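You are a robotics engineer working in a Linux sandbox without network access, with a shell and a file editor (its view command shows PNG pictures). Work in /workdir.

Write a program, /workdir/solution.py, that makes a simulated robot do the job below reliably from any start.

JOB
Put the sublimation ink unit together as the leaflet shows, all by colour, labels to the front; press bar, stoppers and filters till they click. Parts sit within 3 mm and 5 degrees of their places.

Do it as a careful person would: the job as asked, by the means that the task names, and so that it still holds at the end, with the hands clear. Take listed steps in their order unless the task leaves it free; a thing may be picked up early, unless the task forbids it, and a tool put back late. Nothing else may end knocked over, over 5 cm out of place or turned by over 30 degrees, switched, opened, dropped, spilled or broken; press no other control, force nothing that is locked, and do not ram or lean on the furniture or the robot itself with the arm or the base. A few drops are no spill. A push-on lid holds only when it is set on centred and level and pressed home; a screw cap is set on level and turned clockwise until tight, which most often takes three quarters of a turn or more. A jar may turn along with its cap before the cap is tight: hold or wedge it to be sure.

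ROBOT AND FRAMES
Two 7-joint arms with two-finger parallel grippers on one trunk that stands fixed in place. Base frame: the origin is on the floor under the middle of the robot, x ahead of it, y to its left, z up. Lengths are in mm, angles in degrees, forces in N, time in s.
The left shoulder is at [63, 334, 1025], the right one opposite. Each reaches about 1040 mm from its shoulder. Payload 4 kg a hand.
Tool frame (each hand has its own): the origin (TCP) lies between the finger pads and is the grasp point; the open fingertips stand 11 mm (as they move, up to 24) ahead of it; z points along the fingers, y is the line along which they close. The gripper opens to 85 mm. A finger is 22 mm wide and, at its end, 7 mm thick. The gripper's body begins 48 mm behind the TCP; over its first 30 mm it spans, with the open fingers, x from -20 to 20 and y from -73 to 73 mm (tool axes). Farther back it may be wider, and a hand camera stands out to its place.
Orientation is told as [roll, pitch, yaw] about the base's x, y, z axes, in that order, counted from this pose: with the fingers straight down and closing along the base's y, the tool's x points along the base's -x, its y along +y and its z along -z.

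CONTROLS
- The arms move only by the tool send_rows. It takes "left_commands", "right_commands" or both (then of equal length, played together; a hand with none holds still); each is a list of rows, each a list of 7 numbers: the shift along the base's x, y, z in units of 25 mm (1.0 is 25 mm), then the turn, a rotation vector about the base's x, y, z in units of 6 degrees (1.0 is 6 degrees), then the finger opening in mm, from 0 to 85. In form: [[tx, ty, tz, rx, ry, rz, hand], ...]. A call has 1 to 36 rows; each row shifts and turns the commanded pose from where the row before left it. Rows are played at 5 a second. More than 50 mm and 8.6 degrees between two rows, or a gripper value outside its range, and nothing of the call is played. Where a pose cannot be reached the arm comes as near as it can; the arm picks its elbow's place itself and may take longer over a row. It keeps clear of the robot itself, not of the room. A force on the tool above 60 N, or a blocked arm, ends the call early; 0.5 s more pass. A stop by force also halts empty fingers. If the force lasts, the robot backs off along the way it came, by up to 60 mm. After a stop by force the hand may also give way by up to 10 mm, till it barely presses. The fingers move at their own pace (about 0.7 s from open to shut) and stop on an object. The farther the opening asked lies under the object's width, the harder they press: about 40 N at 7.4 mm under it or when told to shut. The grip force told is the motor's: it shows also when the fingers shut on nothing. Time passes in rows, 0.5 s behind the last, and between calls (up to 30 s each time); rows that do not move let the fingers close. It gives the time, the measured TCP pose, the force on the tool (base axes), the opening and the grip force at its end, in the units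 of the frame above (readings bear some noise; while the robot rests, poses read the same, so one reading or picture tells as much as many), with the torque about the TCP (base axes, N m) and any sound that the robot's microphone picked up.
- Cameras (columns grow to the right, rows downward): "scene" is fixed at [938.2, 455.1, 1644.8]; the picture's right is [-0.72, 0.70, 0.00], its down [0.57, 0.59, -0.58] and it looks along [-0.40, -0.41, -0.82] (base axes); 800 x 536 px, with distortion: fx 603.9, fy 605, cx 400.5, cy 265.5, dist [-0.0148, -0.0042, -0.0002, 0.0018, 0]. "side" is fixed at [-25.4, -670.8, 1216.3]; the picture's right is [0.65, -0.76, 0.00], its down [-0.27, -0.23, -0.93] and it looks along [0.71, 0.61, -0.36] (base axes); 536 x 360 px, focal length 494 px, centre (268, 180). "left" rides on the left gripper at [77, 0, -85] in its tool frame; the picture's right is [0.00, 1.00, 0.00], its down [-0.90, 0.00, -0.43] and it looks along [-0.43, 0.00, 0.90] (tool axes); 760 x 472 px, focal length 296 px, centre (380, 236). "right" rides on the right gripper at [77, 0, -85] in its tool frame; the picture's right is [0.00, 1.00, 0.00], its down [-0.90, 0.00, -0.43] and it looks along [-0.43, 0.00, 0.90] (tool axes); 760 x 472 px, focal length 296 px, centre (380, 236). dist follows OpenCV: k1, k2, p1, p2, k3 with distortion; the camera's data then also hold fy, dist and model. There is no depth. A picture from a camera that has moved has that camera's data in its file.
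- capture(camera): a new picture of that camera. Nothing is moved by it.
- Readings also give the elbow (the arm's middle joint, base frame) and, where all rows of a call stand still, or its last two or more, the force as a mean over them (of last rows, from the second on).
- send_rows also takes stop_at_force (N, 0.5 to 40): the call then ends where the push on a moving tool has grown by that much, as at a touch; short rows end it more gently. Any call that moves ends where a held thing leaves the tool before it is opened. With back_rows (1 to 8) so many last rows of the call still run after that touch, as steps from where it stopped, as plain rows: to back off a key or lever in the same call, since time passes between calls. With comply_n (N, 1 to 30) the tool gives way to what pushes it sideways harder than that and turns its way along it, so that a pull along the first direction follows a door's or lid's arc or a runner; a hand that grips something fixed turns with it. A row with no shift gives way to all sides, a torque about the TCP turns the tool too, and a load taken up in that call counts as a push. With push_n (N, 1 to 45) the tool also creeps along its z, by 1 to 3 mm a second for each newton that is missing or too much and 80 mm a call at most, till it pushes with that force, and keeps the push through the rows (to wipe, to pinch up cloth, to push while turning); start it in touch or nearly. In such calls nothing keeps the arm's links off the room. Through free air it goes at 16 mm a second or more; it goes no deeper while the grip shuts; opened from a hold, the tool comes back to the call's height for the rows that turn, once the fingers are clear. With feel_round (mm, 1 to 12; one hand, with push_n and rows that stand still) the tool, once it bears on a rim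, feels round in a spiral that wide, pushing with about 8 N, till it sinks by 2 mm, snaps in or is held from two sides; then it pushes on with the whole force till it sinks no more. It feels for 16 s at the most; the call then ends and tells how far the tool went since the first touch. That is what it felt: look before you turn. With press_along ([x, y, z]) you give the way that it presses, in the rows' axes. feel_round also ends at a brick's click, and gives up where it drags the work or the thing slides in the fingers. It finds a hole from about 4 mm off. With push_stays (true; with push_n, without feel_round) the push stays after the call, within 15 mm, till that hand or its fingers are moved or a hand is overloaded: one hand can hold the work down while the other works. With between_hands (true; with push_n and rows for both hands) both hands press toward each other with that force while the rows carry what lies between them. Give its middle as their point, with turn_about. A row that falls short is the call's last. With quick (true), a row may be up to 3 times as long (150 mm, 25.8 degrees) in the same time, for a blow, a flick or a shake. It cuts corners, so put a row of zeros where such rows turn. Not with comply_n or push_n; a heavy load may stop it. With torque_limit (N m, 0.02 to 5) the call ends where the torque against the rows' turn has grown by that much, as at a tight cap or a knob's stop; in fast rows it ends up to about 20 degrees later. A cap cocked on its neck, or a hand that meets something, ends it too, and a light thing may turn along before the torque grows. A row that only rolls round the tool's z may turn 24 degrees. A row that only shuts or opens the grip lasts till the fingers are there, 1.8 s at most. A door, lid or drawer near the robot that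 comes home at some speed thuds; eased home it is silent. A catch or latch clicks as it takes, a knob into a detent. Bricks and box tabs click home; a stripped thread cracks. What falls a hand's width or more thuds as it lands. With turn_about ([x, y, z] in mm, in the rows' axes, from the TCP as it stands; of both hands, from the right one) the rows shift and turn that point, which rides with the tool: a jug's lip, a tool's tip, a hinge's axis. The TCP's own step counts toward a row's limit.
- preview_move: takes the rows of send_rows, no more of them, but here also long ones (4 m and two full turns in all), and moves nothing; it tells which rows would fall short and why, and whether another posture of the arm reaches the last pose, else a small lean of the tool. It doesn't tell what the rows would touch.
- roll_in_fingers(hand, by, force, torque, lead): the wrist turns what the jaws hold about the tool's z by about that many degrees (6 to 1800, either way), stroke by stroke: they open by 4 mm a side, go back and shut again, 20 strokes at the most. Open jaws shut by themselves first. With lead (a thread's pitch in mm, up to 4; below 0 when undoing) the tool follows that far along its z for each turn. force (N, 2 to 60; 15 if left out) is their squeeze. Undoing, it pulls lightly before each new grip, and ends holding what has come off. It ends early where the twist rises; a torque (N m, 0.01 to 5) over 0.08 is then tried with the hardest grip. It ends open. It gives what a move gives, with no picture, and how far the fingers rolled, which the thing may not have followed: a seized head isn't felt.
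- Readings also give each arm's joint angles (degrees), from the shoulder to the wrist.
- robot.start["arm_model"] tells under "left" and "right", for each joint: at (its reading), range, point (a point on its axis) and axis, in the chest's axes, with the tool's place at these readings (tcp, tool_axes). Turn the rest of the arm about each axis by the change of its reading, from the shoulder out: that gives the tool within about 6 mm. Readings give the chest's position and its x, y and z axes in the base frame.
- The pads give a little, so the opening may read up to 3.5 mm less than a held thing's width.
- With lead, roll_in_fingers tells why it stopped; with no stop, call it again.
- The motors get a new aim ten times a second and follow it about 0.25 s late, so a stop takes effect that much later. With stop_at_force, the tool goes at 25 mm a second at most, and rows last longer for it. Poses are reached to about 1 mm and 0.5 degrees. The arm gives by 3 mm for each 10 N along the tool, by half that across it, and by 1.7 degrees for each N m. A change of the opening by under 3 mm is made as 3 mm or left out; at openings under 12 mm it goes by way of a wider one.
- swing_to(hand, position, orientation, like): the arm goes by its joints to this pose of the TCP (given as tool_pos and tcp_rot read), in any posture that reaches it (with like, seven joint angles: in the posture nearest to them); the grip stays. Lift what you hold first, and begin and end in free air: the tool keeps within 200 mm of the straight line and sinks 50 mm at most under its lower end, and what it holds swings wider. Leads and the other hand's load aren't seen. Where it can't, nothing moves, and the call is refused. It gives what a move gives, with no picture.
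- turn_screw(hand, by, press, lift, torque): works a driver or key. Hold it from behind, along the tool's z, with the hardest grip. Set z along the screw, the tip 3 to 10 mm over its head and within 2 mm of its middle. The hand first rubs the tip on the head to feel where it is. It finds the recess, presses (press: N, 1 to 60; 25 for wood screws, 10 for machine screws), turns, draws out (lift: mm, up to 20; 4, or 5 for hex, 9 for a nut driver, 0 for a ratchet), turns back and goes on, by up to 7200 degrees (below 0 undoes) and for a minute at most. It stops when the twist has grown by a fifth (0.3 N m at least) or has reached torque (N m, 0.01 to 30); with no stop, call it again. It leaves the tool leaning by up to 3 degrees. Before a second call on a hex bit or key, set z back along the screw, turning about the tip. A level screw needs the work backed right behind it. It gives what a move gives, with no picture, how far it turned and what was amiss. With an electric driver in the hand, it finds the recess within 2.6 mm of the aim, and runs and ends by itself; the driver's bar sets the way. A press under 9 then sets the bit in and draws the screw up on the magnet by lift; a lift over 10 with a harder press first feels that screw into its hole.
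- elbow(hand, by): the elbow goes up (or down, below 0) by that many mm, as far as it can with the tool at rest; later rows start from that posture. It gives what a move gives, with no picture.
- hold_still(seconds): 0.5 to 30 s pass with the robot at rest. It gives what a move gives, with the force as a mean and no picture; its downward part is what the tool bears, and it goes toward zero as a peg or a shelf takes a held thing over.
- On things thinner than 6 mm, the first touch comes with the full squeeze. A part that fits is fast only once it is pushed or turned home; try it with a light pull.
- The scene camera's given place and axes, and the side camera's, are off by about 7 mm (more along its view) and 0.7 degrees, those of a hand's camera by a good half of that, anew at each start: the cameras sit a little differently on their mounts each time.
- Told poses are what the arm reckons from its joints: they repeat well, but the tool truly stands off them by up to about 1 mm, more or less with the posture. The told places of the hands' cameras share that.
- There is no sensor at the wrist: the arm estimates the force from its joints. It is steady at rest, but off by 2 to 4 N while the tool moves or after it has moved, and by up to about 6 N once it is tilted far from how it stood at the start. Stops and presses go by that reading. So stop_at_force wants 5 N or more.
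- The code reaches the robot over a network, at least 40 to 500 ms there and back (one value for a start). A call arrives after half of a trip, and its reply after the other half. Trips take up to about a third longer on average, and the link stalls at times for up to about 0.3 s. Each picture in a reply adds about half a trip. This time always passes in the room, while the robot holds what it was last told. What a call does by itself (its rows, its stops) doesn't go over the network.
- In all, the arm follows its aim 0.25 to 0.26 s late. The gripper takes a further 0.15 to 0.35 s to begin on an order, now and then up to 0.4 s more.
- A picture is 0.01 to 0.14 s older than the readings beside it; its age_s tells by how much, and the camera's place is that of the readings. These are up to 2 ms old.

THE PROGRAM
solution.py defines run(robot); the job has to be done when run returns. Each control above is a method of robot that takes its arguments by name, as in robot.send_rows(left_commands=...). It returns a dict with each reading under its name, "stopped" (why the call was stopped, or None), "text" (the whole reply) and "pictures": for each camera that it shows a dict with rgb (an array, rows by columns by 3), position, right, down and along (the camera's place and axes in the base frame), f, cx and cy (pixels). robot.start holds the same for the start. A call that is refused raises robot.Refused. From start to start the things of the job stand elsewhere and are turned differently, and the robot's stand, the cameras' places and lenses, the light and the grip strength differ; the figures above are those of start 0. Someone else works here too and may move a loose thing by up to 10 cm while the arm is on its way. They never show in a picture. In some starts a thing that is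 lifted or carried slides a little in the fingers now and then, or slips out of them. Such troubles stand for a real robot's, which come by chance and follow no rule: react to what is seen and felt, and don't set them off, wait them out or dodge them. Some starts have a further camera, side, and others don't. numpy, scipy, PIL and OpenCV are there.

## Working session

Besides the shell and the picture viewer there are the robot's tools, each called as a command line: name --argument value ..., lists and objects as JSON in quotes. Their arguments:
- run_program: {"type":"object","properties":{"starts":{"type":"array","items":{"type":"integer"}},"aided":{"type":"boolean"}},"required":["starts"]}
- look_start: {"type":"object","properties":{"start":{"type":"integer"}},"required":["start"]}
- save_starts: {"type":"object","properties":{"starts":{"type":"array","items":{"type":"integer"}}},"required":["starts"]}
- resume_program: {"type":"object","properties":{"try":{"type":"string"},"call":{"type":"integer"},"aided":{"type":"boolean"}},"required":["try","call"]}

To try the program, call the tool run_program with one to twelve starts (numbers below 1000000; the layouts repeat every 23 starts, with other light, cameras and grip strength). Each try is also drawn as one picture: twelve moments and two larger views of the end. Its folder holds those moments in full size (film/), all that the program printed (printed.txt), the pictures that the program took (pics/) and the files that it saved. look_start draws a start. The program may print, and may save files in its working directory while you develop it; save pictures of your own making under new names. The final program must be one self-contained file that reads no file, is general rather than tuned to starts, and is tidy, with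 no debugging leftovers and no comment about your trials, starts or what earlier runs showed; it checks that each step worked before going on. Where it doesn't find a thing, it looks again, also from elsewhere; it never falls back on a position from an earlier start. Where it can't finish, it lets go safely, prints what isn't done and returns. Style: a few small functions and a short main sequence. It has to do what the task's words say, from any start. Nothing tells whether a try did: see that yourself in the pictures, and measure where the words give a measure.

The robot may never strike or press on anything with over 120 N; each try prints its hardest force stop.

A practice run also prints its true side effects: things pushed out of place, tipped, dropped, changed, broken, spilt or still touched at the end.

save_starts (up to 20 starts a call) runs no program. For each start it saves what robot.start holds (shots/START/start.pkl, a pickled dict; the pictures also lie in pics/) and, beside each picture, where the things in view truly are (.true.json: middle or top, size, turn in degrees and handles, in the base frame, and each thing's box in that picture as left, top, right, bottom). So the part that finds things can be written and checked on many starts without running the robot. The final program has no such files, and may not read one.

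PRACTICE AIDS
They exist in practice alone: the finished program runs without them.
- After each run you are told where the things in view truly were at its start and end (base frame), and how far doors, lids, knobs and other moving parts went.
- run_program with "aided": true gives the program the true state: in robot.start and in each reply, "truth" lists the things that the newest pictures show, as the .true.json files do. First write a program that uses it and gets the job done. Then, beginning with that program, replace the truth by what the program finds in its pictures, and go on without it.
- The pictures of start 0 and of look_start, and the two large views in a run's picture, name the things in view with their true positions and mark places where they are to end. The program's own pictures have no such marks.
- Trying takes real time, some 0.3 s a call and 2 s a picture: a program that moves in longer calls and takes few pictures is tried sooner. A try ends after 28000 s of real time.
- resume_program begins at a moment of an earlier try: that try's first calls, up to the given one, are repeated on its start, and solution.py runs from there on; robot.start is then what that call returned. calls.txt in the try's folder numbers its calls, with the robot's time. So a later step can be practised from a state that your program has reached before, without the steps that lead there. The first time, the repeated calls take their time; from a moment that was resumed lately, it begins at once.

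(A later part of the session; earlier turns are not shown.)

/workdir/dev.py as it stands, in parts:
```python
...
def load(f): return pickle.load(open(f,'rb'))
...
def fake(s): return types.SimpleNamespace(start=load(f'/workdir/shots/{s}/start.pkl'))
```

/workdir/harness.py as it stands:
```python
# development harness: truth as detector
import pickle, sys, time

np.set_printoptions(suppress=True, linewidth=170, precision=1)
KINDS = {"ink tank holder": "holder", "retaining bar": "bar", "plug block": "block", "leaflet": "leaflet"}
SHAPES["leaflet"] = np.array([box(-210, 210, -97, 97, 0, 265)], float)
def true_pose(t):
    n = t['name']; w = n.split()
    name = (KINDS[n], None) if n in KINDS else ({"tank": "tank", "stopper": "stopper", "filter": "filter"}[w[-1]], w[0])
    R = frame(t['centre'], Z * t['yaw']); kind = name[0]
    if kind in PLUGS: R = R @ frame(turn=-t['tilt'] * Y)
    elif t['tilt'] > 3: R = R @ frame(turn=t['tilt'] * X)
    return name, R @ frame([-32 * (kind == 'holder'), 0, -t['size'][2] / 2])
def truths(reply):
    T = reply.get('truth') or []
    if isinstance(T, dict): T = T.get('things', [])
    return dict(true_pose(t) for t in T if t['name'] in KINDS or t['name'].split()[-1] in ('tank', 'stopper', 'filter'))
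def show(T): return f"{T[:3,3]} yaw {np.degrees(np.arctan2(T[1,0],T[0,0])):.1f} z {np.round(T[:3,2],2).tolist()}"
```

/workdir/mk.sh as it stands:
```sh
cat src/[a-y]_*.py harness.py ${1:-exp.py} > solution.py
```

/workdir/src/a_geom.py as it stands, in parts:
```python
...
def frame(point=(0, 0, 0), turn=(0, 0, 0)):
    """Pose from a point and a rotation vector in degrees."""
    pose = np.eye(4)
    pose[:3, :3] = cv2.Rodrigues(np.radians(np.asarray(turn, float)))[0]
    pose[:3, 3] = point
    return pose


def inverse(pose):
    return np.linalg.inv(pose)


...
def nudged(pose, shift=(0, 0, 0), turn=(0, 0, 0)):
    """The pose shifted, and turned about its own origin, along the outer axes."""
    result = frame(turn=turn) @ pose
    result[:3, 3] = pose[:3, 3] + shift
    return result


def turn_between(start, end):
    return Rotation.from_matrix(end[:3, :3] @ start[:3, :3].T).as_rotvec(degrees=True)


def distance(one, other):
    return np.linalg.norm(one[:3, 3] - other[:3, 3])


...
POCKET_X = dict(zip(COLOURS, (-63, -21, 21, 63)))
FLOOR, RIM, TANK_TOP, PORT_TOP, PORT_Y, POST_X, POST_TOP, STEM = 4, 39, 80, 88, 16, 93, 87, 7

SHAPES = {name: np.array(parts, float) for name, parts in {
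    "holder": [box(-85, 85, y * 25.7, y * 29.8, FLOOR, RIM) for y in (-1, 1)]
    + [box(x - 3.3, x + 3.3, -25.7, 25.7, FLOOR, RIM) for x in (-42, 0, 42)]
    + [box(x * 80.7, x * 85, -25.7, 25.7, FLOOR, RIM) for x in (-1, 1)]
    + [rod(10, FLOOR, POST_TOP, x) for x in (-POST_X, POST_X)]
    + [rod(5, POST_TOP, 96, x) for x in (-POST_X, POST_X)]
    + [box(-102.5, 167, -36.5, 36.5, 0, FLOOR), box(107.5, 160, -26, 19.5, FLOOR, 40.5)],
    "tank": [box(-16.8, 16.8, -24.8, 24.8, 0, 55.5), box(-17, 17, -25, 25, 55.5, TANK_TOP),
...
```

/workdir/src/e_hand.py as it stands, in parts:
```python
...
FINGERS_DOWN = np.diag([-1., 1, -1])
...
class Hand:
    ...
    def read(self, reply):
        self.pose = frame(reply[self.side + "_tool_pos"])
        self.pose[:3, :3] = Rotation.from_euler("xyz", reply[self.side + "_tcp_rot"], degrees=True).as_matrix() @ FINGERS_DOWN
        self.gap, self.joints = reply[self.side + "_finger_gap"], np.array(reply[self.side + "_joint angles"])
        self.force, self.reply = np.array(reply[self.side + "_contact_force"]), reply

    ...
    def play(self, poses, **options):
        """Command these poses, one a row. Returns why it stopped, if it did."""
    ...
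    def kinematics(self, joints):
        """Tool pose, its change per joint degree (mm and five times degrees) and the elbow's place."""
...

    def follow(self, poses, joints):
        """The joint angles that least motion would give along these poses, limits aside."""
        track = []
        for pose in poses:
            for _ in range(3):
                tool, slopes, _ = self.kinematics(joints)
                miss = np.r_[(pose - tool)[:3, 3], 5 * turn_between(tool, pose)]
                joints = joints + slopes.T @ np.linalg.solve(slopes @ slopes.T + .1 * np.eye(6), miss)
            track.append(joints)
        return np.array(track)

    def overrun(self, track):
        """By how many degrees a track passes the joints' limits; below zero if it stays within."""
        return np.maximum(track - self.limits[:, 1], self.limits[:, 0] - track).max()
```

View /workdir/runs/010_start1/film.png

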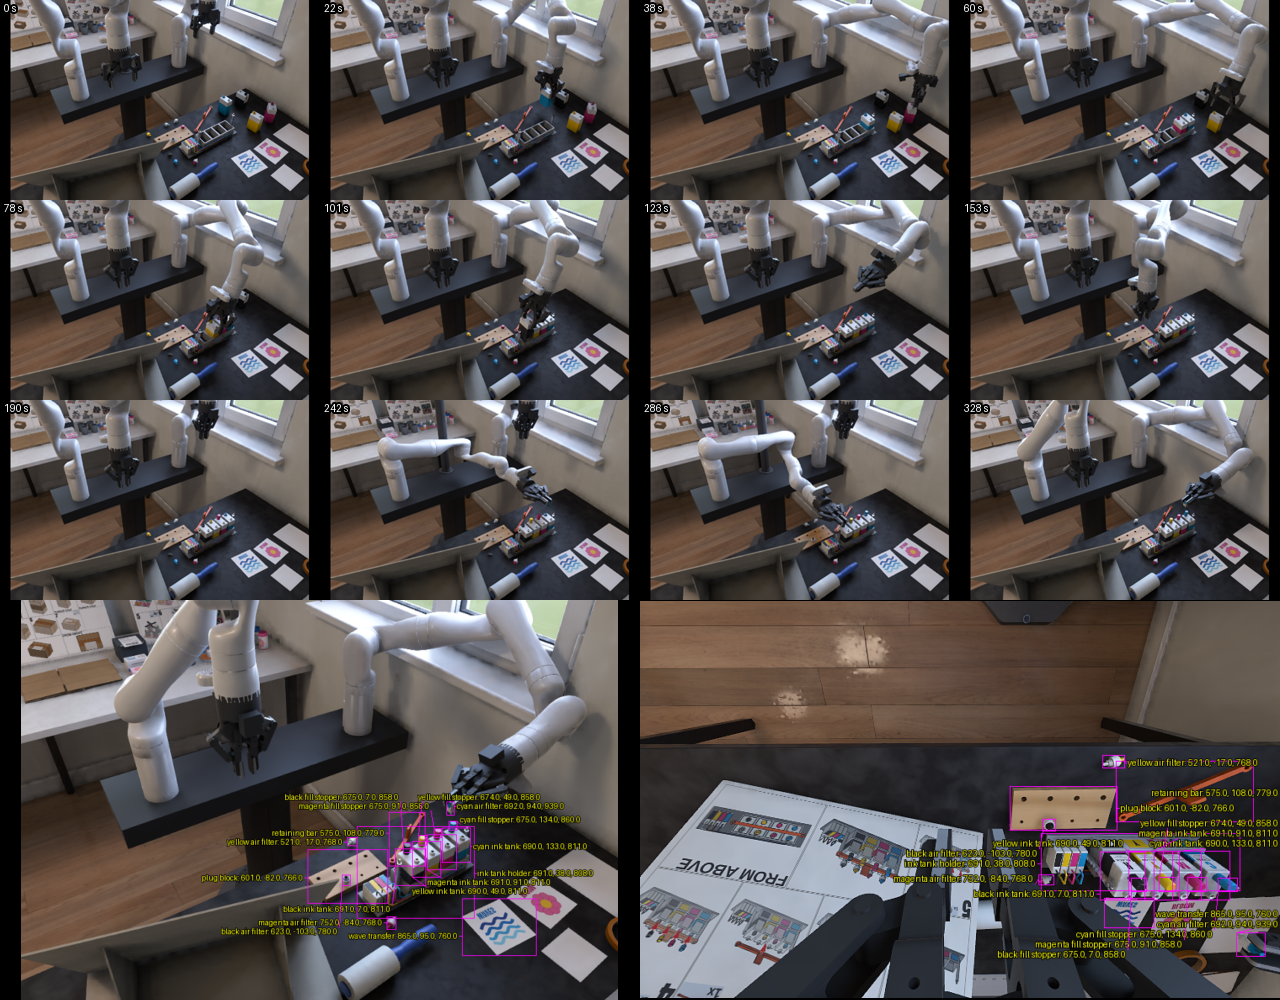

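```bash
cd /workdir; d=runs/010_start1; grep -n "blocked" $d/log.txt | cut -c1-480; grep -n "stopped in row 2" $d/log.txt | head -1 | cut -c150-600; tail -n +240 $d/log.txt | grep -v '^left_\|^right_\|^chest\|joints allow\|^hardest\|^stops\|^clock' | sed "s/'hardest press[^,]*, 'stops so far': [0-9]*//" | cut -c1-200 | awk 'NR>0' | grep -v ' h [4-9]\.' | head -75
```

```text
94:  travel 12: t 113.5 p [594.2  77.4 913.5] aim-p [0. 0. 0.] F [ 0.4 -0.3  0.7] gap 20.5 ff 0.2 q [-32.0, 54.0, -60.0, 107.0, -8.0, 9.0, 77.0] {'stopped': 'stopped in row 9 (left hand): the arm was blocked (upper arm on something outside); the commanded pose is now the measured one', 'hardest press of base, trunk or arm so far': '41 N', 'stops so far': 1, 'stopped in row 9 (left hand)': 'the arm was blocked (upper arm on something outside); the commanded pose is now the mea
97:  down: t 117.9 p [582.3  51.4 896.6] aim-p [0. 0. 0.] F [-0.7  2.9  0.9] gap 20.5 ff 0.0 q [-30.0, 58.0, -61.0, 111.0, -6.0, 0.0, 78.0] {'stopped': 'stopped in row 2 (left hand): the arm was blocked (upper arm on something outside); the commanded pose is now the measured one', 'hardest press of base, trunk or arm so far': '65 N', 'stops so far': 3, 'stopped in row 2 (left hand)': 'the arm was blocked (upper arm on something outside); the commanded pose is now the measured
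366:  travel 18: t 325.7 p [679.9 113.1 934.4] aim-p [0. 0. 0.] F [ 1.   0.1 -0.5] gap 16.5 ff 18.1 q [-25.0, 68.0, -43.0, 66.0, -33.0, 62.0, -62.0] {'stopped': 'stopped in row 17 (left hand): the arm was blocked; the commanded pose is now the measured one', 'hardest press of base, trunk or arm so far': '65 N', 'stops so far': 4, 'stopped in row 17 (left hand)': 'the arm was blocked; the commanded pose is now the measured one'}
373:  above: t 328.1 p [689.8 109.8 953. ] aim-p [0. 0. 0.] F [ 0.5 -1.   0.8] gap 16.5 ff 17.9 q [-25.0, 70.0, -45.0, 63.0, -35.0, 65.0, -61.0] {'stopped': 'stopped in row 2 (left hand): the arm was blocked (forearm on something outside); the commanded pose is now the measured one', 'hardest press of base, trunk or arm so far': '65 N', 'stops so far': 6, 'stopped in row 2 (left hand)': 'the arm was blocked (forearm on something outside); the commanded pose is now the measure
stopped in row 2 (left hand): the force on the tool changed by as much as was asked; the commanded pose now lies on the row's line, as far along as the tool got", 'stopped in row 2 (left hand)': "the force on the tool changed by as much as was asked; the commanded pose now lies on the row's line, as far along as the tool got"}
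heard: snap
  view 39 seated stopper yellow
  open: t 219.0 p [655.9  48.8 869.5] aim-p [-0.1  0.   0. ] F [-1.2 -0.6  2.7] gap 18.0 ff 0.0 q [96.0, 109.0, 86.0, 98.0, -48.0, -5.0, -61.0] {'hardest press of base, trunk or arm so far': '65 N', '
  view 40 after stopper yellow
  refine ('stopper', 'yellow') [675.3  49.2 846.5] yaw -89.4 z [0.0, 0.0, 1.0] d [0.1 0.1 0.1] share 0.24 9 truth [674.  49. 848.] yaw -170.0 z [0.0, 0.0, 1.0]
('stopper', 'cyan') cost 4.6 right 14 grip z [ 0. -1. -0.] tip [ 0.  -5.8 23.5] pick [ 0.  0. -1.] place [ 1. -0. -0.]
  travel 28: t 229.1 p [ 703.2 -145.4  835.6] aim-p [-0.1 -0.3  0.1] F [ 1.5 -0.4 -0.1] gap 26.0 ff 0.1 q [5.0, 65.0, -36.0, 44.0, 33.0, 78.0, 122.0] {'hardest press of base, trunk or arm so far': '65
  view 41 pick stopper cyan
  refine ('stopper', 'cyan') [ 725.  -157.5  767. ] yaw -28.2 z [-0.88, 0.47, 0.0] d [ 1.2 -0.8  0. ] share 0.84 24 truth [ 723.8 -156.7  767. ] yaw -28.0 z [-0.88, 0.47, 0.0]
  down: t 232.0 p [ 704.  -145.6  785.1] aim-p [ 0.3 -0.7  0.6] F [2.8 0.3 0.3] gap 26.0 ff 0.0 q [5.0, 68.0, -35.0, 47.0, 34.0, 72.0, 121.0] {'hardest press of base, trunk or arm so far': '65 N', 'st
  gripped: t 233.7 p [ 704.1 -145.5  785.6] aim-p [ 0.2 -0.8  0.1] F [ 2.6 -0.2  1.4] gap 13.5 ff 21.8 q [5.0, 68.0, -35.0, 47.0, 34.0, 72.0, 121.0] {'hardest press of base, trunk or arm so far': '65 
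  lifted: t 234.9 p [ 704.2 -145.3  836.8] aim-p [ 0.1 -1.  -1.1] F [ 0.2 -0.1 -0.2] gap 13.5 ff 21.7 q [5.0, 65.0, -36.0, 44.0, 32.0, 78.0, 123.0] {'hardest press of base, trunk or arm so far': '65 N
  travel 29: t 242.3 p [655.2 133.4 920.6] aim-p [ 0.5  0.5 -0.3] F [-1.7  0.6  1.9] gap 13.5 ff 18.3 q [95.0, 104.0, 94.0, 85.0, -30.0, 11.0, -74.0] {'hardest press of base, trunk or arm so far': '65
  view 42 put stopper cyan
  refine ('tank', 'cyan') [690.6 133.  765. ] yaw -89.1 z [0.0, 0.01, 1.0] d [0.7 0.1 0. ] share 0.31 8 truth [690. 133. 767.] yaw -90.0 z [0.0, 0.0, 1.0]
  in hand d [0.8 0.8 0.6] [ 0.  -0.4  1.5] share 0.38 est [673.6 133.1 896.4] yaw 90.0 z [0.01, 0.01, 1.0] truth [673.8 133.  898. ] yaw 175.0 z [0.02, -0.0, 1.0]
  view 43 put stopper cyan
  refine ('tank', 'cyan') [691.  133.4 765. ] yaw -89.6 z [0.0, 0.01, 1.0] d [0.4 0.4 0. ] share 0.32 5 truth [690. 133. 767.] yaw -90.0 z [0.0, 0.0, 1.0]
  in hand d [0.5 0.3 0.1] [-0.  -0.   0.8] share 0.26 est [674.2 133.1 858.3] yaw 90.9 z [-0.0, 0.01, 1.0] truth [673.8 134.  860. ] yaw 176.0 z [0.02, -0.0, 1.0]
  above: t 244.4 p [657.1 133.8 879.8] aim-p [-0.4  0.3  0.5] F [ 1.1  0.9 -0.1] gap 14.0 ff 19.3 q [95.0, 110.0, 95.0, 83.0, -32.0, 13.0, -78.0] {'hardest press of base, trunk or arm so far': '65 N',
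  seat tool [656.7 134.1 870.3]
  h 2.5: t 248.2 p [656.5 133.9 872.8] aim-p [ 0.2  0.2 -0. ] F [ 0.1  0.1 -0.4] gap 14.0 ff 19.6 q [95.0, 110.0, 94.0, 82.0, -28.0, 13.0, -82.0] {'hardest press of base, trunk or arm so far': '65 N',
  h 1.0: t 249.2 p [656.2 133.8 872.1] aim-p [ 0.5  0.3 -0.8] F [0.7 0.2 1.5] gap 14.0 ff 19.2 q [95.0, 111.0, 95.0, 82.0, -28.0, 13.0, -83.0] {'hardest press of base, trunk or arm so far': '65 N', 's
  h -0.5: t 250.2 p [656.1 133.8 872. ] aim-p [ 0.6  0.3 -2.2] F [0.7 0.2 3.7] gap 14.0 ff 18.7 q [95.0, 111.0, 95.0, 82.0, -28.0, 13.0, -83.0] {'hardest press of base, trunk or arm so far': '65 N', '
  h -2.0: t 251.1 p [656.  133.8 871.9] aim-p [0. 0. 0.] F [ 0.6 -0.1  6.2] gap 14.0 ff 19.0 q [95.0, 111.0, 95.0, 82.0, -28.0, 13.0, -83.0] {'hardest press of base, trunk or arm so far': '65 N', 'sto
  h -3.5: t 252.1 p [656.4 134.1 871.7] aim-p [0. 0. 0.] F [-1.6 -1.7 11.9] gap 14.0 ff 19.6 q [95.0, 111.0, 95.0, 82.0, -28.0, 14.0, -83.0] {'hardest press of base, trunk or arm so far': '65 N', 'sto
  h -5.0: t 253.1 p [656.8 134.3 870. ] aim-p [0. 0. 0.] F [-1.4 -3.4 18.8] gap 14.0 ff 20.3 q [94.0, 112.0, 95.0, 82.0, -28.0, 14.0, -84.0] {'hardest press of base, trunk or arm so far': '65 N', 'sto
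  view 44 seated stopper cyan
  open: t 256.6 p [656.7 134.  870.4] aim-p [ 0.1  0.3 -0.4] F [ 0.3 -0.8 -0.3] gap 18.0 ff 0.0 q [95.0, 112.0, 95.0, 82.0, -28.0, 14.0, -83.0] {'hardest press of base, trunk or arm so far': '65 N', '
  view 45 after stopper cyan
  refine ('stopper', 'cyan') [675.1 134.8 846.1] yaw -89.6 z [0.0, 0.01, 1.0] d [-0.1  0.8 -0. ] share 0.22 7 truth [675. 134. 850.] yaw 174.0 z [0.0, 0.0, 1.0]
('stopper', 'black') cost 5.1 right 14 grip z [ 0. -1. -0.] tip [ 0.  -5.8 19.5] pick [-0.  0. -1.] place [ 1. -0. -0.]
  travel 27: t 266.0 p [ 666.1 -155.6  836.4] aim-p [-0.4 -0.5 -0.7] F [-0.2  0.3 -0.9] gap 26.0 ff 0.0 q [37.0, 62.0, 54.0, 60.0, -46.0, 77.0, -131.0] {'hardest press of base, trunk or arm so far': '
  view 46 pick stopper black
  refine ('stopper', 'black') [ 680.2 -144.3  767. ] yaw 41.9 z [-0.74, -0.67, 0.0] d [-0.5 -0.7  0. ] share 0.35 5 truth [ 680.7 -143.6  767. ] yaw 40.0 z [-0.77, -0.64, 0.0]
  down: t 268.8 p [ 665.8 -157.1  785.8] aim-p [-0.2 -0.2 -0.1] F [ 0.2  1.7 -1.7] gap 26.0 ff 0.0 q [37.0, 66.0, 53.0, 63.0, -49.0, 73.0, -128.0] {'hardest press of base, trunk or arm so far': '65 N'
  gripped: t 270.6 p [ 665.8 -157.1  785.9] aim-p [-0.2 -0.2 -0.2] F [ 0.3  1.7 -1.8] gap 13.5 ff 21.5 q [37.0, 66.0, 53.0, 63.0, -49.0, 73.0, -128.0] {'hardest press of base, trunk or arm so far': '6
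  lifted: t 271.8 p [ 666.1 -156.6  836.9] aim-p [-0.5 -0.7 -1.2] F [-0.9  0.3 -0.9] gap 13.5 ff 21.2 q [37.0, 62.0, 54.0, 60.0, -46.0, 78.0, -129.0] {'hardest press of base, trunk or arm so far': '65
  travel 26: t 277.6 p [654.4  10.3 916.2] aim-p [0. 0. 0.] F [-1.1  0.9  1.5] gap 13.5 ff 21.4 q [92.0, 92.0, 73.0, 106.0, -51.0, -22.0, -42.0] {'hardest press of base, trunk or arm so far': '65 N', 
  view 47 put stopper black
  refine ('tank', 'black') [691.1   7.1 765.5] yaw -89.3 z [0.0, 0.01, 1.0] d [0.2 0.2 0. ] share 0.35 9 truth [691.   7. 767.] yaw -90.0 z [0.0, 0.0, 1.0]
  in hand d [-0.3  1.1 -0.3] [0.  0.2 1.4] share 0.37 est [673.3  10.1 896.9] yaw 89.9 z [-0.0, 0.01, 1.0] truth [672.7   9.9 896. ] yaw -167.0 z [0.03, 0.01, 1.0]
  view 48 put stopper black
  refine ('tank', 'black') [691.5   6.5 765.5] yaw -89.4 z [0.0, 0.01, 1.0] d [ 0.4 -0.6  0. ] share 0.27 5 truth [691.   7. 767.] yaw -90.0 z [0.0, 0.0, 1.0]
  in hand d [-0.6  0.2 -0.4] [ 0.  -0.5  1.3] share 0.32 est [675.7   6.7 858.9] yaw 90.6 z [0.0, 0.01, 1.0] truth [674.8   7.  857. ] yaw -166.0 z [0.02, 0.0, 1.0]
  above: t 279.8 p [658.    5.7 876.4] aim-p [-1.2  1.3 -0.6] F [-1.4  2.7  2.8] gap 14.0 ff 22.4 q [91.0, 96.0, 71.0, 105.0, -54.0, -24.0, -44.0] {'hardest press of base, trunk or arm so far': '65 N'
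  seat tool [656.8   7.  865.8]
  h 2.5: t 283.6 p [656.3   7.2 870. ] aim-p [ 0.5 -0.2 -1.7] F [-0.9  0.9  8.7] gap 14.0 ff 22.1 q [92.0, 98.0, 71.0, 104.0, -57.0, -23.0, -43.0] {'hardest press of base, trunk or arm so far': '65 N'
  h 1.0: t 284.6 p [656.4   7.3 869.9] aim-p [0. 0. 0.] F [-1.4  0.7 11.2] gap 14.0 ff 22.6 q [92.0, 98.0, 71.0, 104.0, -57.0, -23.0, -43.0] {'hardest press of base, trunk or arm so far': '65 N', 'sto
  h -0.5: t 285.6 p [656.6   7.4 869.8] aim-p [0. 0. 0.] F [-1.9  0.1 16.6] gap 14.0 ff 22.5 q [92.0, 98.0, 71.0, 104.0, -57.0, -23.0, -43.0] {'hardest press of base, trunk or arm so far': '65 N', 'st
  h -2.0: t 286.5 p [656.8   7.7 868.1] aim-p [0. 0. 0.] F [-3.4 -0.9 21.5] gap 14.0 ff 22.3 q [92.0, 99.0, 71.0, 104.0, -58.0, -23.0, -43.0] {'heard': 'snap', 'hardest press of base, trunk or arm so 
  h -3.5: t 287.5 p [656.8   7.6 866. ] aim-p [0. 0. 0.] F [-4.1 -1.2 27. ] gap 14.0 ff 22.2 q [92.0, 98.0, 71.0, 104.0, -58.0, -22.0, -43.0] {'hardest press of base, trunk or arm so far': '65 N', 'st
  view 49 seated stopper black
  open: t 290.6 p [657.3   8.  865.6] aim-p [-0.5 -0.4  0.4] F [-1.3 -0.4  2.3] gap 18.0 ff 0.0 q [92.0, 98.0, 71.0, 104.0, -58.0, -22.0, -42.0] {'hardest press of base, trunk or arm so far': '65 N', 
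  view 50 after stopper black
  refine ('stopper', 'black') [676.    5.1 846.8] yaw -89.4 z [0.0, -0.0, 1.0] d [ 0.4 -2.   0.3] share 0.71 22 truth [675.   7. 848.] yaw -166.0 z [0.0, 0.0, 1.0]
('filter', 'magenta') no plan
('filter', 'yellow') no plan
('filter', 'cyan') cost 4.7 left 17 grip z [ 0.  -1.  -0.2] tip [ 0.  -5.3 23.3] pick [ 0.1  0.1 -1. ] place [ 0.  -1.  -0.2]
  travel 33: t 305.2 p [ 485.5 -243.6 1047.1] aim-p [ 0.7  0.8 -0.7] F [ 2.1  0.5 -0.8] gap 18.0 ff 0.2 q [60.0, 43.0, 96.0, 87.0, -43.0, 96.0, -148.0] {'hardest press of base, trunk or arm so far': '
  travel 41: t 315.5 p [511.6 -78.5 837.2] aim-p [-0.7  0.9 -0.4] F [-0.1  0.3  0.6] gap 29.2 ff 0.0 q [44.0, 52.0, -6.0, 65.0, 16.0, 65.0, -105.0] {'hardest press of base, trunk or arm so far': '65 N
  view 51 pick filter cyan
  refine ('filter', 'cyan') [529.4 -56.2 768. ] yaw 50.0 z [-0.64, -0.77, 0.0] d [0.8 0.3 0. ] share 0.78 28 truth [528.6 -56.5 768. ] yaw 50.0 z [-0.64, -0.77, 0.0]
  down: t 318.4 p [513.  -77.5 786.5] aim-p [-1.3  0.2  0.3] F [ 1.9 -0.2  1.1] gap 29.2 ff 0.0 q [44.0, 56.0, -5.0, 67.0, 17.0, 59.0, -106.0] {'hardest press of base, trunk or arm so far': '65 N', 's
  gripped: t 320.6 p [513.  -77.5 786.6] aim-p [-1.3  0.2  0.2] F [ 1.9 -0.3  1.2] gap 16.5 ff 17.7 q [44.0, 56.0, -5.0, 67.0, 17.0, 59.0, -106.0] {'hardest press of base, trunk or arm so far': '65 N'
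  lifted: t 321.8 p [512.1 -77.7 837.1] aim-p [-0.4  0.4 -0.3] F [-0.6 -0.4  0.3] gap 16.5 ff 17.8 q [44.0, 52.0, -6.0, 65.0, 16.0, 65.0, -105.0] {'hardest press of base, trunk or arm so far': '65 N',
  travel 18: t 325.7 p [679.9 113.1 934.4] aim-p [0. 0. 0.] F [ 1.   0.1 -0.5] gap 16.5 ff 18.1 q [-25.0, 68.0, -43.0, 66.0, -33.0, 62.0, -62.0] {'stopped': 'stopped in row 17 (left hand): the arm was
  view 52 put filter cyan
  refine ('tank', 'cyan') [690.8 131.4 765. ] yaw -88.5 z [0.0, 0.01, 1.0] d [-0.1 -2.   0. ] share 0.39 12 truth [690. 133. 767.] yaw -90.0 z [0.0, 0.0, 1.0]
  in hand d [-0.3  0.4  0.5] [ 0.   0.7 -0.1] share 0.71 est [683.3 100.3 904.5] yaw -0.9 z [-0.12, -0.2, 0.97] truth [682.2 101.6 904.4] yaw 87.0 z [-0.01, -0.24, 0.97]
  view 53 put filter cyan
  refine ('tank', 'cyan') [691.  130.1 765. ] yaw -90.7 z [0.0, 0.01, 1.0] d [ 0.2 -1.3  0. ] share 0.52 16 truth [690. 133. 767.] yaw -90.0 z [0.0, 0.0, 1.0]
  in hand d [-0.3  0.7  0.3] [-0.   0.7  0.2] share 0.65 est [688.3  96.2 915.9] yaw -0.8 z [-0.13, -0.16, 0.98] truth [687.2  98.1 916.3] yaw 87.0 z [-0.01, -0.21, 0.98]
  above: t 328.1 p [689.8 109.8 953. ] aim-p [0. 0. 0.] F [ 0.5 -1.   0.8] gap 16.5 ff 17.9 q [-25.0, 70.0, -45.0, 63.0, -35.0, 65.0, -61.0] {'stopped': 'stopped in row 2 (left hand): the arm was bloc
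  seat tool [707.6 149.5 872.7]
```

```bash
cd /workdir; python - <<'E'
import cv2,numpy as np
ims=[cv2.imread(f'shots/{s}/pics/000_scene.png') for s in (1,12,18,22)]
ims=[cv2.resize(i,(800,536)) for i in ims]
cv2.imwrite('v/a.png',np.vstack([np.hstack(ims[:2]),np.hstack(ims[2:])]))
E
```

```text
(no output)
```

View /workdir/v/a.png

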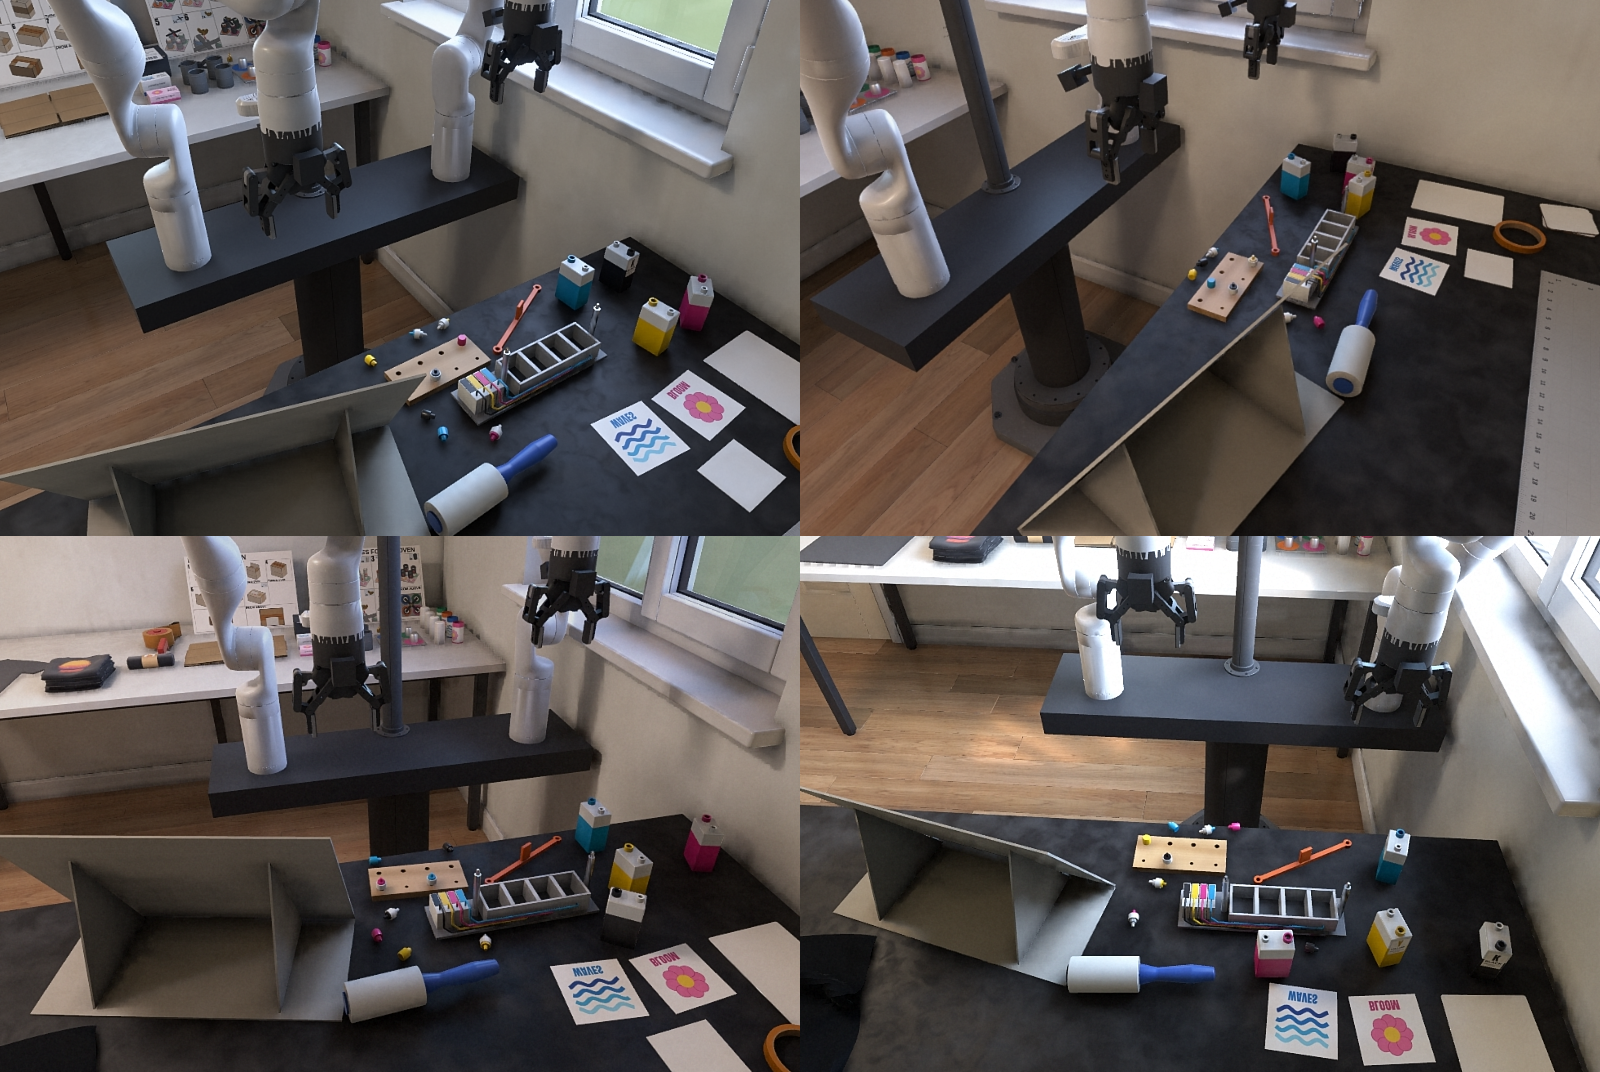

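```bash
cd /workdir; cat > t8.py <<'E'
from dev import *
def ray(s,u,v):
    p=load(f'shots/{s}/start.pkl')['pictures']['scene']; h,w=p['rgb'].shape[:2]; u*=w/800; v*=h/536
    d=np.array(p['right'])*(u-p['cx'])/p['f']+np.array(p['down'])*(v-p['cy'])/p['f']+np.array(p['along']); return np.array(p['position']),d/np.linalg.norm(d)
def tri(L):
    A=0;b=0
    for s,u,v in L:
        o,d=ray(s,u,v); M=np.eye(3)-np.outer(d,d); A=A+M; b=b+M@o
    x=np.linalg.solve(A,b); return x,[round(np.linalg.norm(np.cross(x-ray(*l)[0],ray(*l)[1]))) for l in L]
print('sill',tri([(1,705,163),(12,568,60),(18,752,201),(22,758,267)]))
print('sill wall',tri([(1,733,153),(18,785,190)]))
print('table',tri([(1,632,237),(12,497,144),(18,705,278),(22,697,305)]))
h=Hand(fake(1),'left')
print(h.points,h.axes,h.zero,h.upper,h.fore,h.wrist)
for q in ([-32,54,-60,107,-8,9,77],[-30,58,-61,111,-6,0,78],[-25,68,-43,66,-33,62,-62],[-25,70,-45,63,-35,65,-61],[-21.8, 72.3, -66.4, 59.6, -4.4, 57.1, 85.9]):
    T,_,e=h.kinematics(np.array(q,float)); print(e,T[:3,3]-h.wrist*T[:3,2],T[:3,3])
print(fake(1).start['arm_model']['right'])
E
python t8.py
```

```text
sill (array([ 643.9,  424.3, 1010.8]), [10, 5, 4, 4])
sill wall (array([ 644.9,  478.4, 1022.7]), [5, 5])
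table (array([499.4, 488.7, 759.9]), [12, 7, 32, 14])
[[  60.1  330.1  896.5]
 [  57.9  335.  1024.9]
 [ 119.4  370.2 1223.1]
 [ 179.7  395.  1423.2]
 [ 336.7  257.8 1422.3]
 [ 418.4  190.3 1420.8]
 [ 418.3  190.5 1253.4]] [[ 0.   0.  -1. ]
 [-0.4  0.9  0. ]
 [ 0.3  0.1  0.9]
 [ 0.6  0.7 -0.3]
 [ 0.8 -0.6 -0. ]
 [ 0.6  0.8  0. ]
 [-0.   0.  -1. ]] [-24.7  19.6 -65.2  82.3  17.8  89.3 140.5] 420.8065232384118 314.46071296745487 309.8002905098704
[ 341.5  516.  1276.7] [ 490.4  297.9 1105.9] [593.7  74.  918.4]
[ 362.2  514.5 1252.6] [ 472.3  277.7 1077.4] [581.5  48.7 899.6]
[ 409.2  500.7 1186.6] [ 671.2  401.6 1043.8] [677.8 114.2 928.3]
[ 414.   503.1 1173.1] [ 681.1  404.1 1040. ] [684.6 107.6 950.4]
[ 427.2  486.8 1158.4] [ 690.3  321.4 1109.4] [690.8  40.3 979.2]
{'at': [-25.53, 28.0, -58.78, 83.68, 23.95, 81.62, 146.31], 'range': [[-175.0, 175.0], [-126.0, 126.0], [-175.0, 175.0], [2.0, 145.0], [-175.0, 175.0], [-117.0, 117.0], [-175.0, 175.0]], 'point': [[60.0, -330.0, -128.4], [57.7, -334.9, 0.0], [144.1, -383.2, 185.8], [230.3, -420.7, 374.1], [399.0, -301.2, 346.5], [486.1, -243.0, 331.1], [486.2, -242.8, 163.7]], 'axis': [[0.0, 0.0, 1.0], [0.4309, 0.9024, 0.0], [-0.4236, 0.2023, -0.883], [-0.458, 0.7931, 0.4015], [-0.8234, -0.5487, 0.1447], [-0.5546, 0.8321, -0.0002], [-0.001, -0.0004, 1.0]], 'slides': [False, False, False, False, False, False, False], 'tcp': [486.3, -242.7, 21.6], 'tool_axes': [[-1.0, 0.0001, -0.001], [0.0001, 1.0, 0.0004], [0.001, 0.0004, -1.0]]}
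```

```bash
cd /workdir; sed -i 's/POST_TOP, STEM = 4, 39/POST_TOP, STEM = 7, 39/; s/y \* 29.8, FLOOR, RIM/y * 29.8, 4, RIM/; s/box(-102.5, 167, -36.5, 36.5, 0, FLOOR), box(107.5, 160, -26, 19.5, FLOOR, 40.5)/box(-102.5, 167, -36.5, 36.5, 0, 4), box(107.5, 160, -26, 19.5, 4, 40.5)/; s/rod(10, FLOOR, POST_TOP, x)/rod(10, 4, POST_TOP, x)/; s/-25.7, 25.7, FLOOR, RIM/-25.7, 25.7, 4, RIM/' src/a_geom.py
python - <<'E'
s=open('/workdir/src/e_hand.py').read()
s=s.replace('''    def follow(self''','''    def limbs(self, poses):
        """Elbow and wrist for each tool pose, with the elbow straight above the line between shoulder and wrist."""
        wrist = poses[:, :3, 3] - self.wrist * poses[:, :3, 2]
        span = np.linalg.norm(wrist - self.shoulder, axis=1, keepdims=True)
        along = (wrist - self.shoulder) / span
        up = (Z - along * along[:, 2:]) / np.sqrt(1 - along[:, 2:] ** 2)
        bend = np.arccos(np.clip((span ** 2 + self.upper ** 2 - self.fore ** 2) / (2 * span * self.upper), -1, 1))
        return self.shoulder + self.upper * (along * np.cos(bend) + up * np.sin(bend)), wrist

    def postures(self, pose):
        """The joint angles, elbow up, that bring the tool to this pose."""
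        (elbow,), (wrist,) = self.limbs(pose[None])
        upright, slopes, _ = self.kinematics(np.zeros(7))
        heading = np.degrees(np.arctan2(*(wrist - self.shoulder)[1::-1]))
        ahead = frame(turn=Z * heading)[:3, 0]
        upper, fore = (np.degrees(np.arctan2(limb @ ahead, limb[2])) for limb in (elbow - self.shoulder, wrist - elbow))
        rest = inverse(frame(turn=Z * heading) @ frame(turn=Y * (fore % 360))) @ pose @ inverse(upright)
        spin, bend, roll = Rotation.from_matrix(rest[:3, :3]).as_euler("ZYZ", degrees=True)
        found = []
        for flip in (0, 180):
            angles = np.array([heading, upper, 0, fore - upper, spin + flip, -bend if flip else bend, roll + flip])
            joints = self.follow([pose, pose], (np.sign(slopes[4] + slopes[5]) * angles + 180) % 360 - 180)[-1]
            if self.overrun(joints) < -3:
                found.append(joints)
        return found

    def swing(self, joints):
        pose = self.kinematics(joints)[0]
        angles = Rotation.from_matrix(pose[:3, :3] @ FINGERS_DOWN).as_euler("xyz", degrees=True)
        self.read(self.robot.swing_to(hand=self.side, position=pose[:3, 3].tolist(), orientation=angles.tolist(),
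                                      like=joints.tolist()))
        self.aim = pose

    def follow(self''')
open('/workdir/src/e_hand.py','w').write(s)
E
cat > exp2.py <<'E'
def tool(p,tilt=0,az=0,twist=0):
    T=frame(p); T[:3,:3]=FINGERS_DOWN
    return nudged(T@frame(turn=Z*twist),turn=frame(turn=Z*az)[:3,1]*-tilt)
def run(robot):
    L,R=[Hand(robot,s) for s in('left','right')]
    for h,T,k in [(L,tool([300,300,1120]),0),(L,tool([600,250,1000]),0),(L,tool([600,250,1000]),1),(L,tool([650,100,1000],60,-40),0),(L,tool([650,100,1000],60,-40),1),(L,tool([600,0,1000],0,0,90),0),(L,tool([610,0,1010],0,0,95),0),(L,tool([300,300,1120]),0),
        (R,tool([520,-100,950]),0),(R,tool([650,50,960],90,0,180),0),(R,tool([650,50,960],90,0,180),1),(R,tool([520,-100,950],0,0,100),0),(R,tool([650,50,960],65,60,180),0)]:
        Q=sorted(h.postures(T),key=lambda q:abs(q-h.joints).max()); q=Q[min(k,len(Q)-1)]; q0=h.joints; t0=h.reply['clock']
        P=np.array([h.kinematics(q0+(q-q0)*s)[0][:3,3] for s in np.linspace(0,1,21)]); dev=np.linalg.norm(P-np.linspace(P[0],P[-1],21),axis=1).max()
        try: h.swing(q)
        except robot.Refused as e: print('refused',e,dev,P[:,2].min()); continue
        print(h.side,len(Q),'dq',np.round(q-q0).astype(int),'t %.1f'%(h.reply['clock']-t0),'miss q',h.joints-q,'miss p',(h.pose-T)[:3,3],turn_between(T,h.pose),'dev %.0f sink %.0f'%(dev,min(P[0,2],P[-1,2])-P[:,2].min()),h.reply['stopped'])
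        if k==1 and h is L: print([l for l in h.reply['text'].split('\n') if not l.startswith(('left_','right_','chest'))])
        h.play([h.aim]); print('     still',(h.pose-T)[:3,3])
E
sh mk.sh exp2.py; python - <<'E'
from dev import *
exec(open('exp2.py').read())
for side in('left','right'):
    h=Hand(fake(1),side)
    for T in (tool([600,100,1000]),tool([650,50,960],90,0,180),tool([650,100,1000],60,-40)):
        print([(q,distance(h.kinematics(q)[0],T).round(2)) for q in h.postures(T)],T[:3,2])
E
```

```text
[(array([ 22.9,  40.7,  -0. ,  55.5,  -0. ,  83.8, 157.1]), np.float64(0.0))] [ 0.  0. -1.]
[(array([ 44.9,  54.5,   0.2, 115.7, -45.3, -83. ,   6.9]), np.float64(0.0))] [ 1.  0. -0.]
[(array([   8.4,   27.1,    0.1,  114.1, -119.8,   31.6,  -79. ]), np.float64(0.0)), (array([  8.4,  27.1,   0.1, 114. ,  60.4, -31.6, 100.9]), np.float64(0.0))] [ 0.7 -0.6 -0.5]
[] [ 0.  0. -1.]
[(array([  53.5,   57.5,    0.1,  100.6,  124.5,   77.1, -162.1]), np.float64(0.0)), (array([ 53.5,  57.5,   0.1, 100.7, -55.5, -77.2,  17.8]), np.float64(0.0))] [ 1.  0. -0.]
[(array([ 57.3,  72.1,  -0.3,  17.7,  60.1,  96.5, 126.5]), np.float64(0.0)), (array([  57.3,   72.1,   -0.3,   17.7, -119.9,  -96.5,  -53.6]), np.float64(0.0))] [ 0.7 -0.6 -0.5]
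```

run_program --starts '[2]' --aided true

```text
start 2: the program crashed; ended at 0 s after 0 calls; force stops 0; side effects: none; picture: runs/011_start2/film.png
truly, at the start (base frame, mm): ink tank holder middle [691.0, 138.0, 808.0], turned -90.0 degrees; cyan ink tank middle [572.0, 328.0, 804.0], turned -81.0 degrees; magenta ink tank middle [718.0, 397.0, 804.0], turned -124.0 degrees; yellow ink tank middle [720.0, 324.0, 804.0], turned 77.0 degrees; black ink tank middle [617.0, 448.0, 804.0], turned -52.0 degrees; retaining bar middle [575.0, 208.0, 779.0], turned -62.0 degrees; cyan fill stopper middle [754.0, -56.0, 767.0], turned -37.0 degrees; magenta fill stopper middle [516.0, 327.0, 767.0], turned 15.0 degrees; yellow fill stopper middle [517.0, -5.0, 767.0], turned -33.0 degrees; black fill stopper middle [761.0, 47.0, 767.0], turned 168.0 degrees; cyan air filter middle [611.0, 27.0, 780.0], turned -92.0 degrees; magenta air filter middle [701.0, -55.0, 768.0], turned -83.0 degrees; yellow air filter middle [517.0, -151.0, 768.0], turned 129.0 degrees; black air filter middle [655.0, -40.0, 768.0], turned -99.0 degrees; leaflet middle [693.0, -335.0, 893.0], turned -104.0 degrees; plug block middle [589.0, 6.0, 766.0], turned -92.0 degrees
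truly, at the end (base frame, mm): ink tank holder middle [691.0, 138.0, 808.0], turned -90.0 degrees; cyan ink tank middle [572.0, 328.0, 804.0], turned -81.0 degrees; magenta ink tank middle [718.0, 397.0, 804.0], turned -124.0 degrees; yellow ink tank middle [720.0, 324.0, 804.0], turned 77.0 degrees; black ink tank middle [617.0, 448.0, 804.0], turned -52.0 degrees; retaining bar middle [575.0, 208.0, 779.0], turned -62.0 degrees; cyan fill stopper middle [754.0, -56.0, 767.0], turned -37.0 degrees; magenta fill stopper middle [516.0, 327.0, 767.0], turned 15.0 degrees; yellow fill stopper middle [517.0, -5.0, 767.0], turned -33.0 degrees; black fill stopper middle [761.0, 47.0, 767.0], turned 168.0 degrees; cyan air filter middle [611.0, 27.0, 780.0], turned -92.0 degrees; magenta air filter middle [701.0, -55.0, 768.0], turned -83.0 degrees; yellow air filter middle [517.0, -151.0, 768.0], turned 129.0 degrees; black air filter middle [655.0, -40.0, 768.0], turned -99.0 degrees; leaflet middle [693.0, -335.0, 893.0], turned -104.0 degrees; plug block middle [589.0, 6.0, 766.0], turned -92.0 degrees
Traceback (most recent call last):
  File "solution.py", line 612, in run
    Q=sorted(h.postures(T),key=lambda q:abs(q-h.joints).max()); q=Q[min(k,len(Q)-1)]; q0=h.joints; t0=h.reply['clock']
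                                                                  ~^^^^^^^^^^^^^^^^^
IndexError: list index out of range
```

```bash
cd /workdir; sed -i 's/tool(\[300,300,1120\])/tool([300,300,1120],0,0,180)/g; s/tool(\[600,250,1000\])/tool([600,250,1000],10,60,0)/g; s/tool(\[520,-100,950\])/tool([520,-100,950],0,0,20)/; s/        Q=sorted(h.postures(T),key=lambda q:abs(q-h.joints).max()); q=/        Q=sorted(h.postures(T),key=lambda q:abs(q-h.joints).max())\n        if not Q: print("none"); continue\n        q=/' exp2.py; sh mk.sh exp2.py
```

```text
(no output)
```

run_program --starts '[2]' --aided true

```text
start 2: the program ran to its end; ended at 118 s after 26 calls; force stops 0; side effects: none; picture: runs/012_start2/film.png
truly, at the start (base frame, mm): ink tank holder middle [691.0, 138.0, 808.0], turned -90.0 degrees; cyan ink tank middle [572.0, 328.0, 804.0], turned -81.0 degrees; magenta ink tank middle [718.0, 397.0, 804.0], turned -124.0 degrees; yellow ink tank middle [720.0, 324.0, 804.0], turned 77.0 degrees; black ink tank middle [617.0, 448.0, 804.0], turned -52.0 degrees; retaining bar middle [575.0, 208.0, 779.0], turned -62.0 degrees; cyan fill stopper middle [754.0, -56.0, 767.0], turned -37.0 degrees; magenta fill stopper middle [516.0, 327.0, 767.0], turned 15.0 degrees; yellow fill stopper middle [517.0, -5.0, 767.0], turned -33.0 degrees; black fill stopper middle [761.0, 47.0, 767.0], turned 168.0 degrees; cyan air filter middle [611.0, 27.0, 780.0], turned -92.0 degrees; magenta air filter middle [701.0, -55.0, 768.0], turned -83.0 degrees; yellow air filter middle [517.0, -151.0, 768.0], turned 129.0 degrees; black air filter middle [655.0, -40.0, 768.0], turned -99.0 degrees; leaflet middle [693.0, -335.0, 893.0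], turned -104.0 degrees; plug block middle [589.0, 6.0, 766.0], turned -92.0 degrees
truly, at the end (base frame, mm): ink tank holder middle [691.0, 138.0, 808.0], turned -90.0 degrees; cyan ink tank middle [572.0, 328.0, 804.0], turned -81.0 degrees; magenta ink tank middle [718.0, 397.0, 804.0], turned -124.0 degrees; yellow ink tank middle [720.0, 324.0, 804.0], turned 77.0 degrees; black ink tank middle [617.0, 448.0, 804.0], turned -52.0 degrees; retaining bar middle [575.0, 208.0, 779.0], turned -62.0 degrees; cyan fill stopper middle [754.0, -56.0, 767.0], turned -37.0 degrees; magenta fill stopper middle [516.0, 327.0, 767.0], turned 15.0 degrees; yellow fill stopper middle [517.0, -5.0, 767.0], turned -33.0 degrees; black fill stopper middle [761.0, 47.0, 767.0], turned 168.0 degrees; cyan air filter middle [611.0, 27.0, 780.0], turned -92.0 degrees; magenta air filter middle [701.0, -55.0, 768.0], turned -83.0 degrees; yellow air filter middle [517.0, -151.0, 768.0], turned 129.0 degrees; black air filter middle [655.0, -40.0, 768.0], turned -99.0 degrees; plug block middle [589.0, 6.0, 766.0], turned -92.0 degrees; lint roller middle [822.0, -40.0, 786.0], turned -86.0 degrees
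-0.2] [ 0.1 -0.1 -0.2] dev 9 sink 0 None
     still [-0.3 -0.3 -0.3]
left 2 dq [   8   42    1  -30 -170 -161  -10] t 10.1 miss q [-0.6 -0.1 -1.3  0.2  1.   0.1 -0.8] miss p [ 0.2 -0.4  0.1] [ 0.2 -0.2 -0.1] dev 421 sink 0 None
     still [ 0.2 -0.3  0.5]
left 2 dq [  1   0   1   0 179 147 181] t 11.7 miss q [-1.4  0.  -2.4  0.   1.4  0.1 -1.1] miss p [0.2 0.4 0.4] [-0.1 -0.1  0.1] dev 370 sink 0 None
['clock: 32.7']
     still [ 0.   0.2 -0.1]
left 2 dq [  -4   -5    2   42   49 -105  -62] t 6.3 miss q [-0.7  0.  -1.1  0.1 -0.3  0.4  0.4] miss p [-0.7 -0.4 -0.2] [-0.1  0.1  0.1] dev 133 sink 14 None
     still [-0.6 -0.4 -0.2]
left 2 dq [   1    0    1    0 -180   63 -180] t 11.0 miss q [-1.3  0.  -1.8  0.  -0.3 -0.7  0.9] miss p [-0.6 -0.2 -0.3] [ 0.1 -0.  -0.1] dev 166 sink 100 None
['clock: 52.0']
     still [-0.6 -0.1 -0.1]
left 1 dq [ 24  22   2 -75 120  61 -43] t 6.9 miss q [ 0.5  0.2  2.  -0.6 -1.7  0.4  0.9] miss p [0.3 0.2 0.4] [-0.1  0.2 -0.2] dev 171 sink 10 None
     still [0.3 0.2 0.2]
left 1 dq [-1  2 -2 -6  2  4  5] t 1.3 miss q [ 0.3  0.2  1.4 -0.4 -1.2  0.3  0.4] miss p [ 0.3 -0.1 -0.2] [-0.1  0.1  0.1] dev 0 sink 0 None
     still [ 0.2 -0.1 -0.2]
left 1 dq [-23 -61  -1  69   1  -8 109] t 6.5 miss q [ 0.4 -0.1  0.4  0.  -0.1 -0.1 -0.1] miss p [ 0.1 -0.2 -0.1] [-0.1 -0.2  0.1] dev 76 sink 0 None
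     still [ 0.1 -0.2 -0.2]
right 1 dq [ 30   0  42   5 -21 -13  -9] t 73.5 miss q [-1.4  0.1 -2.4 -0.1  1.5 -0.  -1.2] miss p [-0.2 -0.1 -0.5] [-0.1  0.  -0. ] dev 12 sink 0 None
     still [-0.1 -0.2 -0.2]
right 2 dq [  29   25    3   20  -57 -144 -114] t 8.2 miss q [ 0.  -0.1  0.1  0.1  0.  -0.1 -0.1] miss p [-0.4  0.   0.1] [ 0.  0. -0.] dev 190 sink 55 None
     still [-0.2  0.   0.1]
right 2 dq [   0    0    0    0  180  154 -180] t 12.2 miss q [-0.6 -0.  -0.8  0.2  0.5  0.4  0.1] miss p [-0.1  0.  -0.1] [ 0.  -0.   0.1] dev 386 sink 296 None
     still [ 0.  -0.1  0.1]
right 1 dq [ -27  -25    1  -20 -125  -10  216] t 11.8 miss q [-1.3  0.1 -2.6 -0.1  1.8 -0.1 -1.8] miss p [-0.2  0.6  0.1] [-0.1 -0.2 -0.3] dev 194 sink 38 None
     still [-0.1  0.6  0. ]
right 2 dq [  -8    9    3   21 -115  -25   30] t 6.7 miss q [ 0.2 -0.   0.4 -0.   0.3  0.2 -0.5] miss p [-0.4 -0.1 -0.4] [ 0.1  0.2 -0. ] dev 133 sink 18 None
     still [-0.3 -0.1 -0.3]
```

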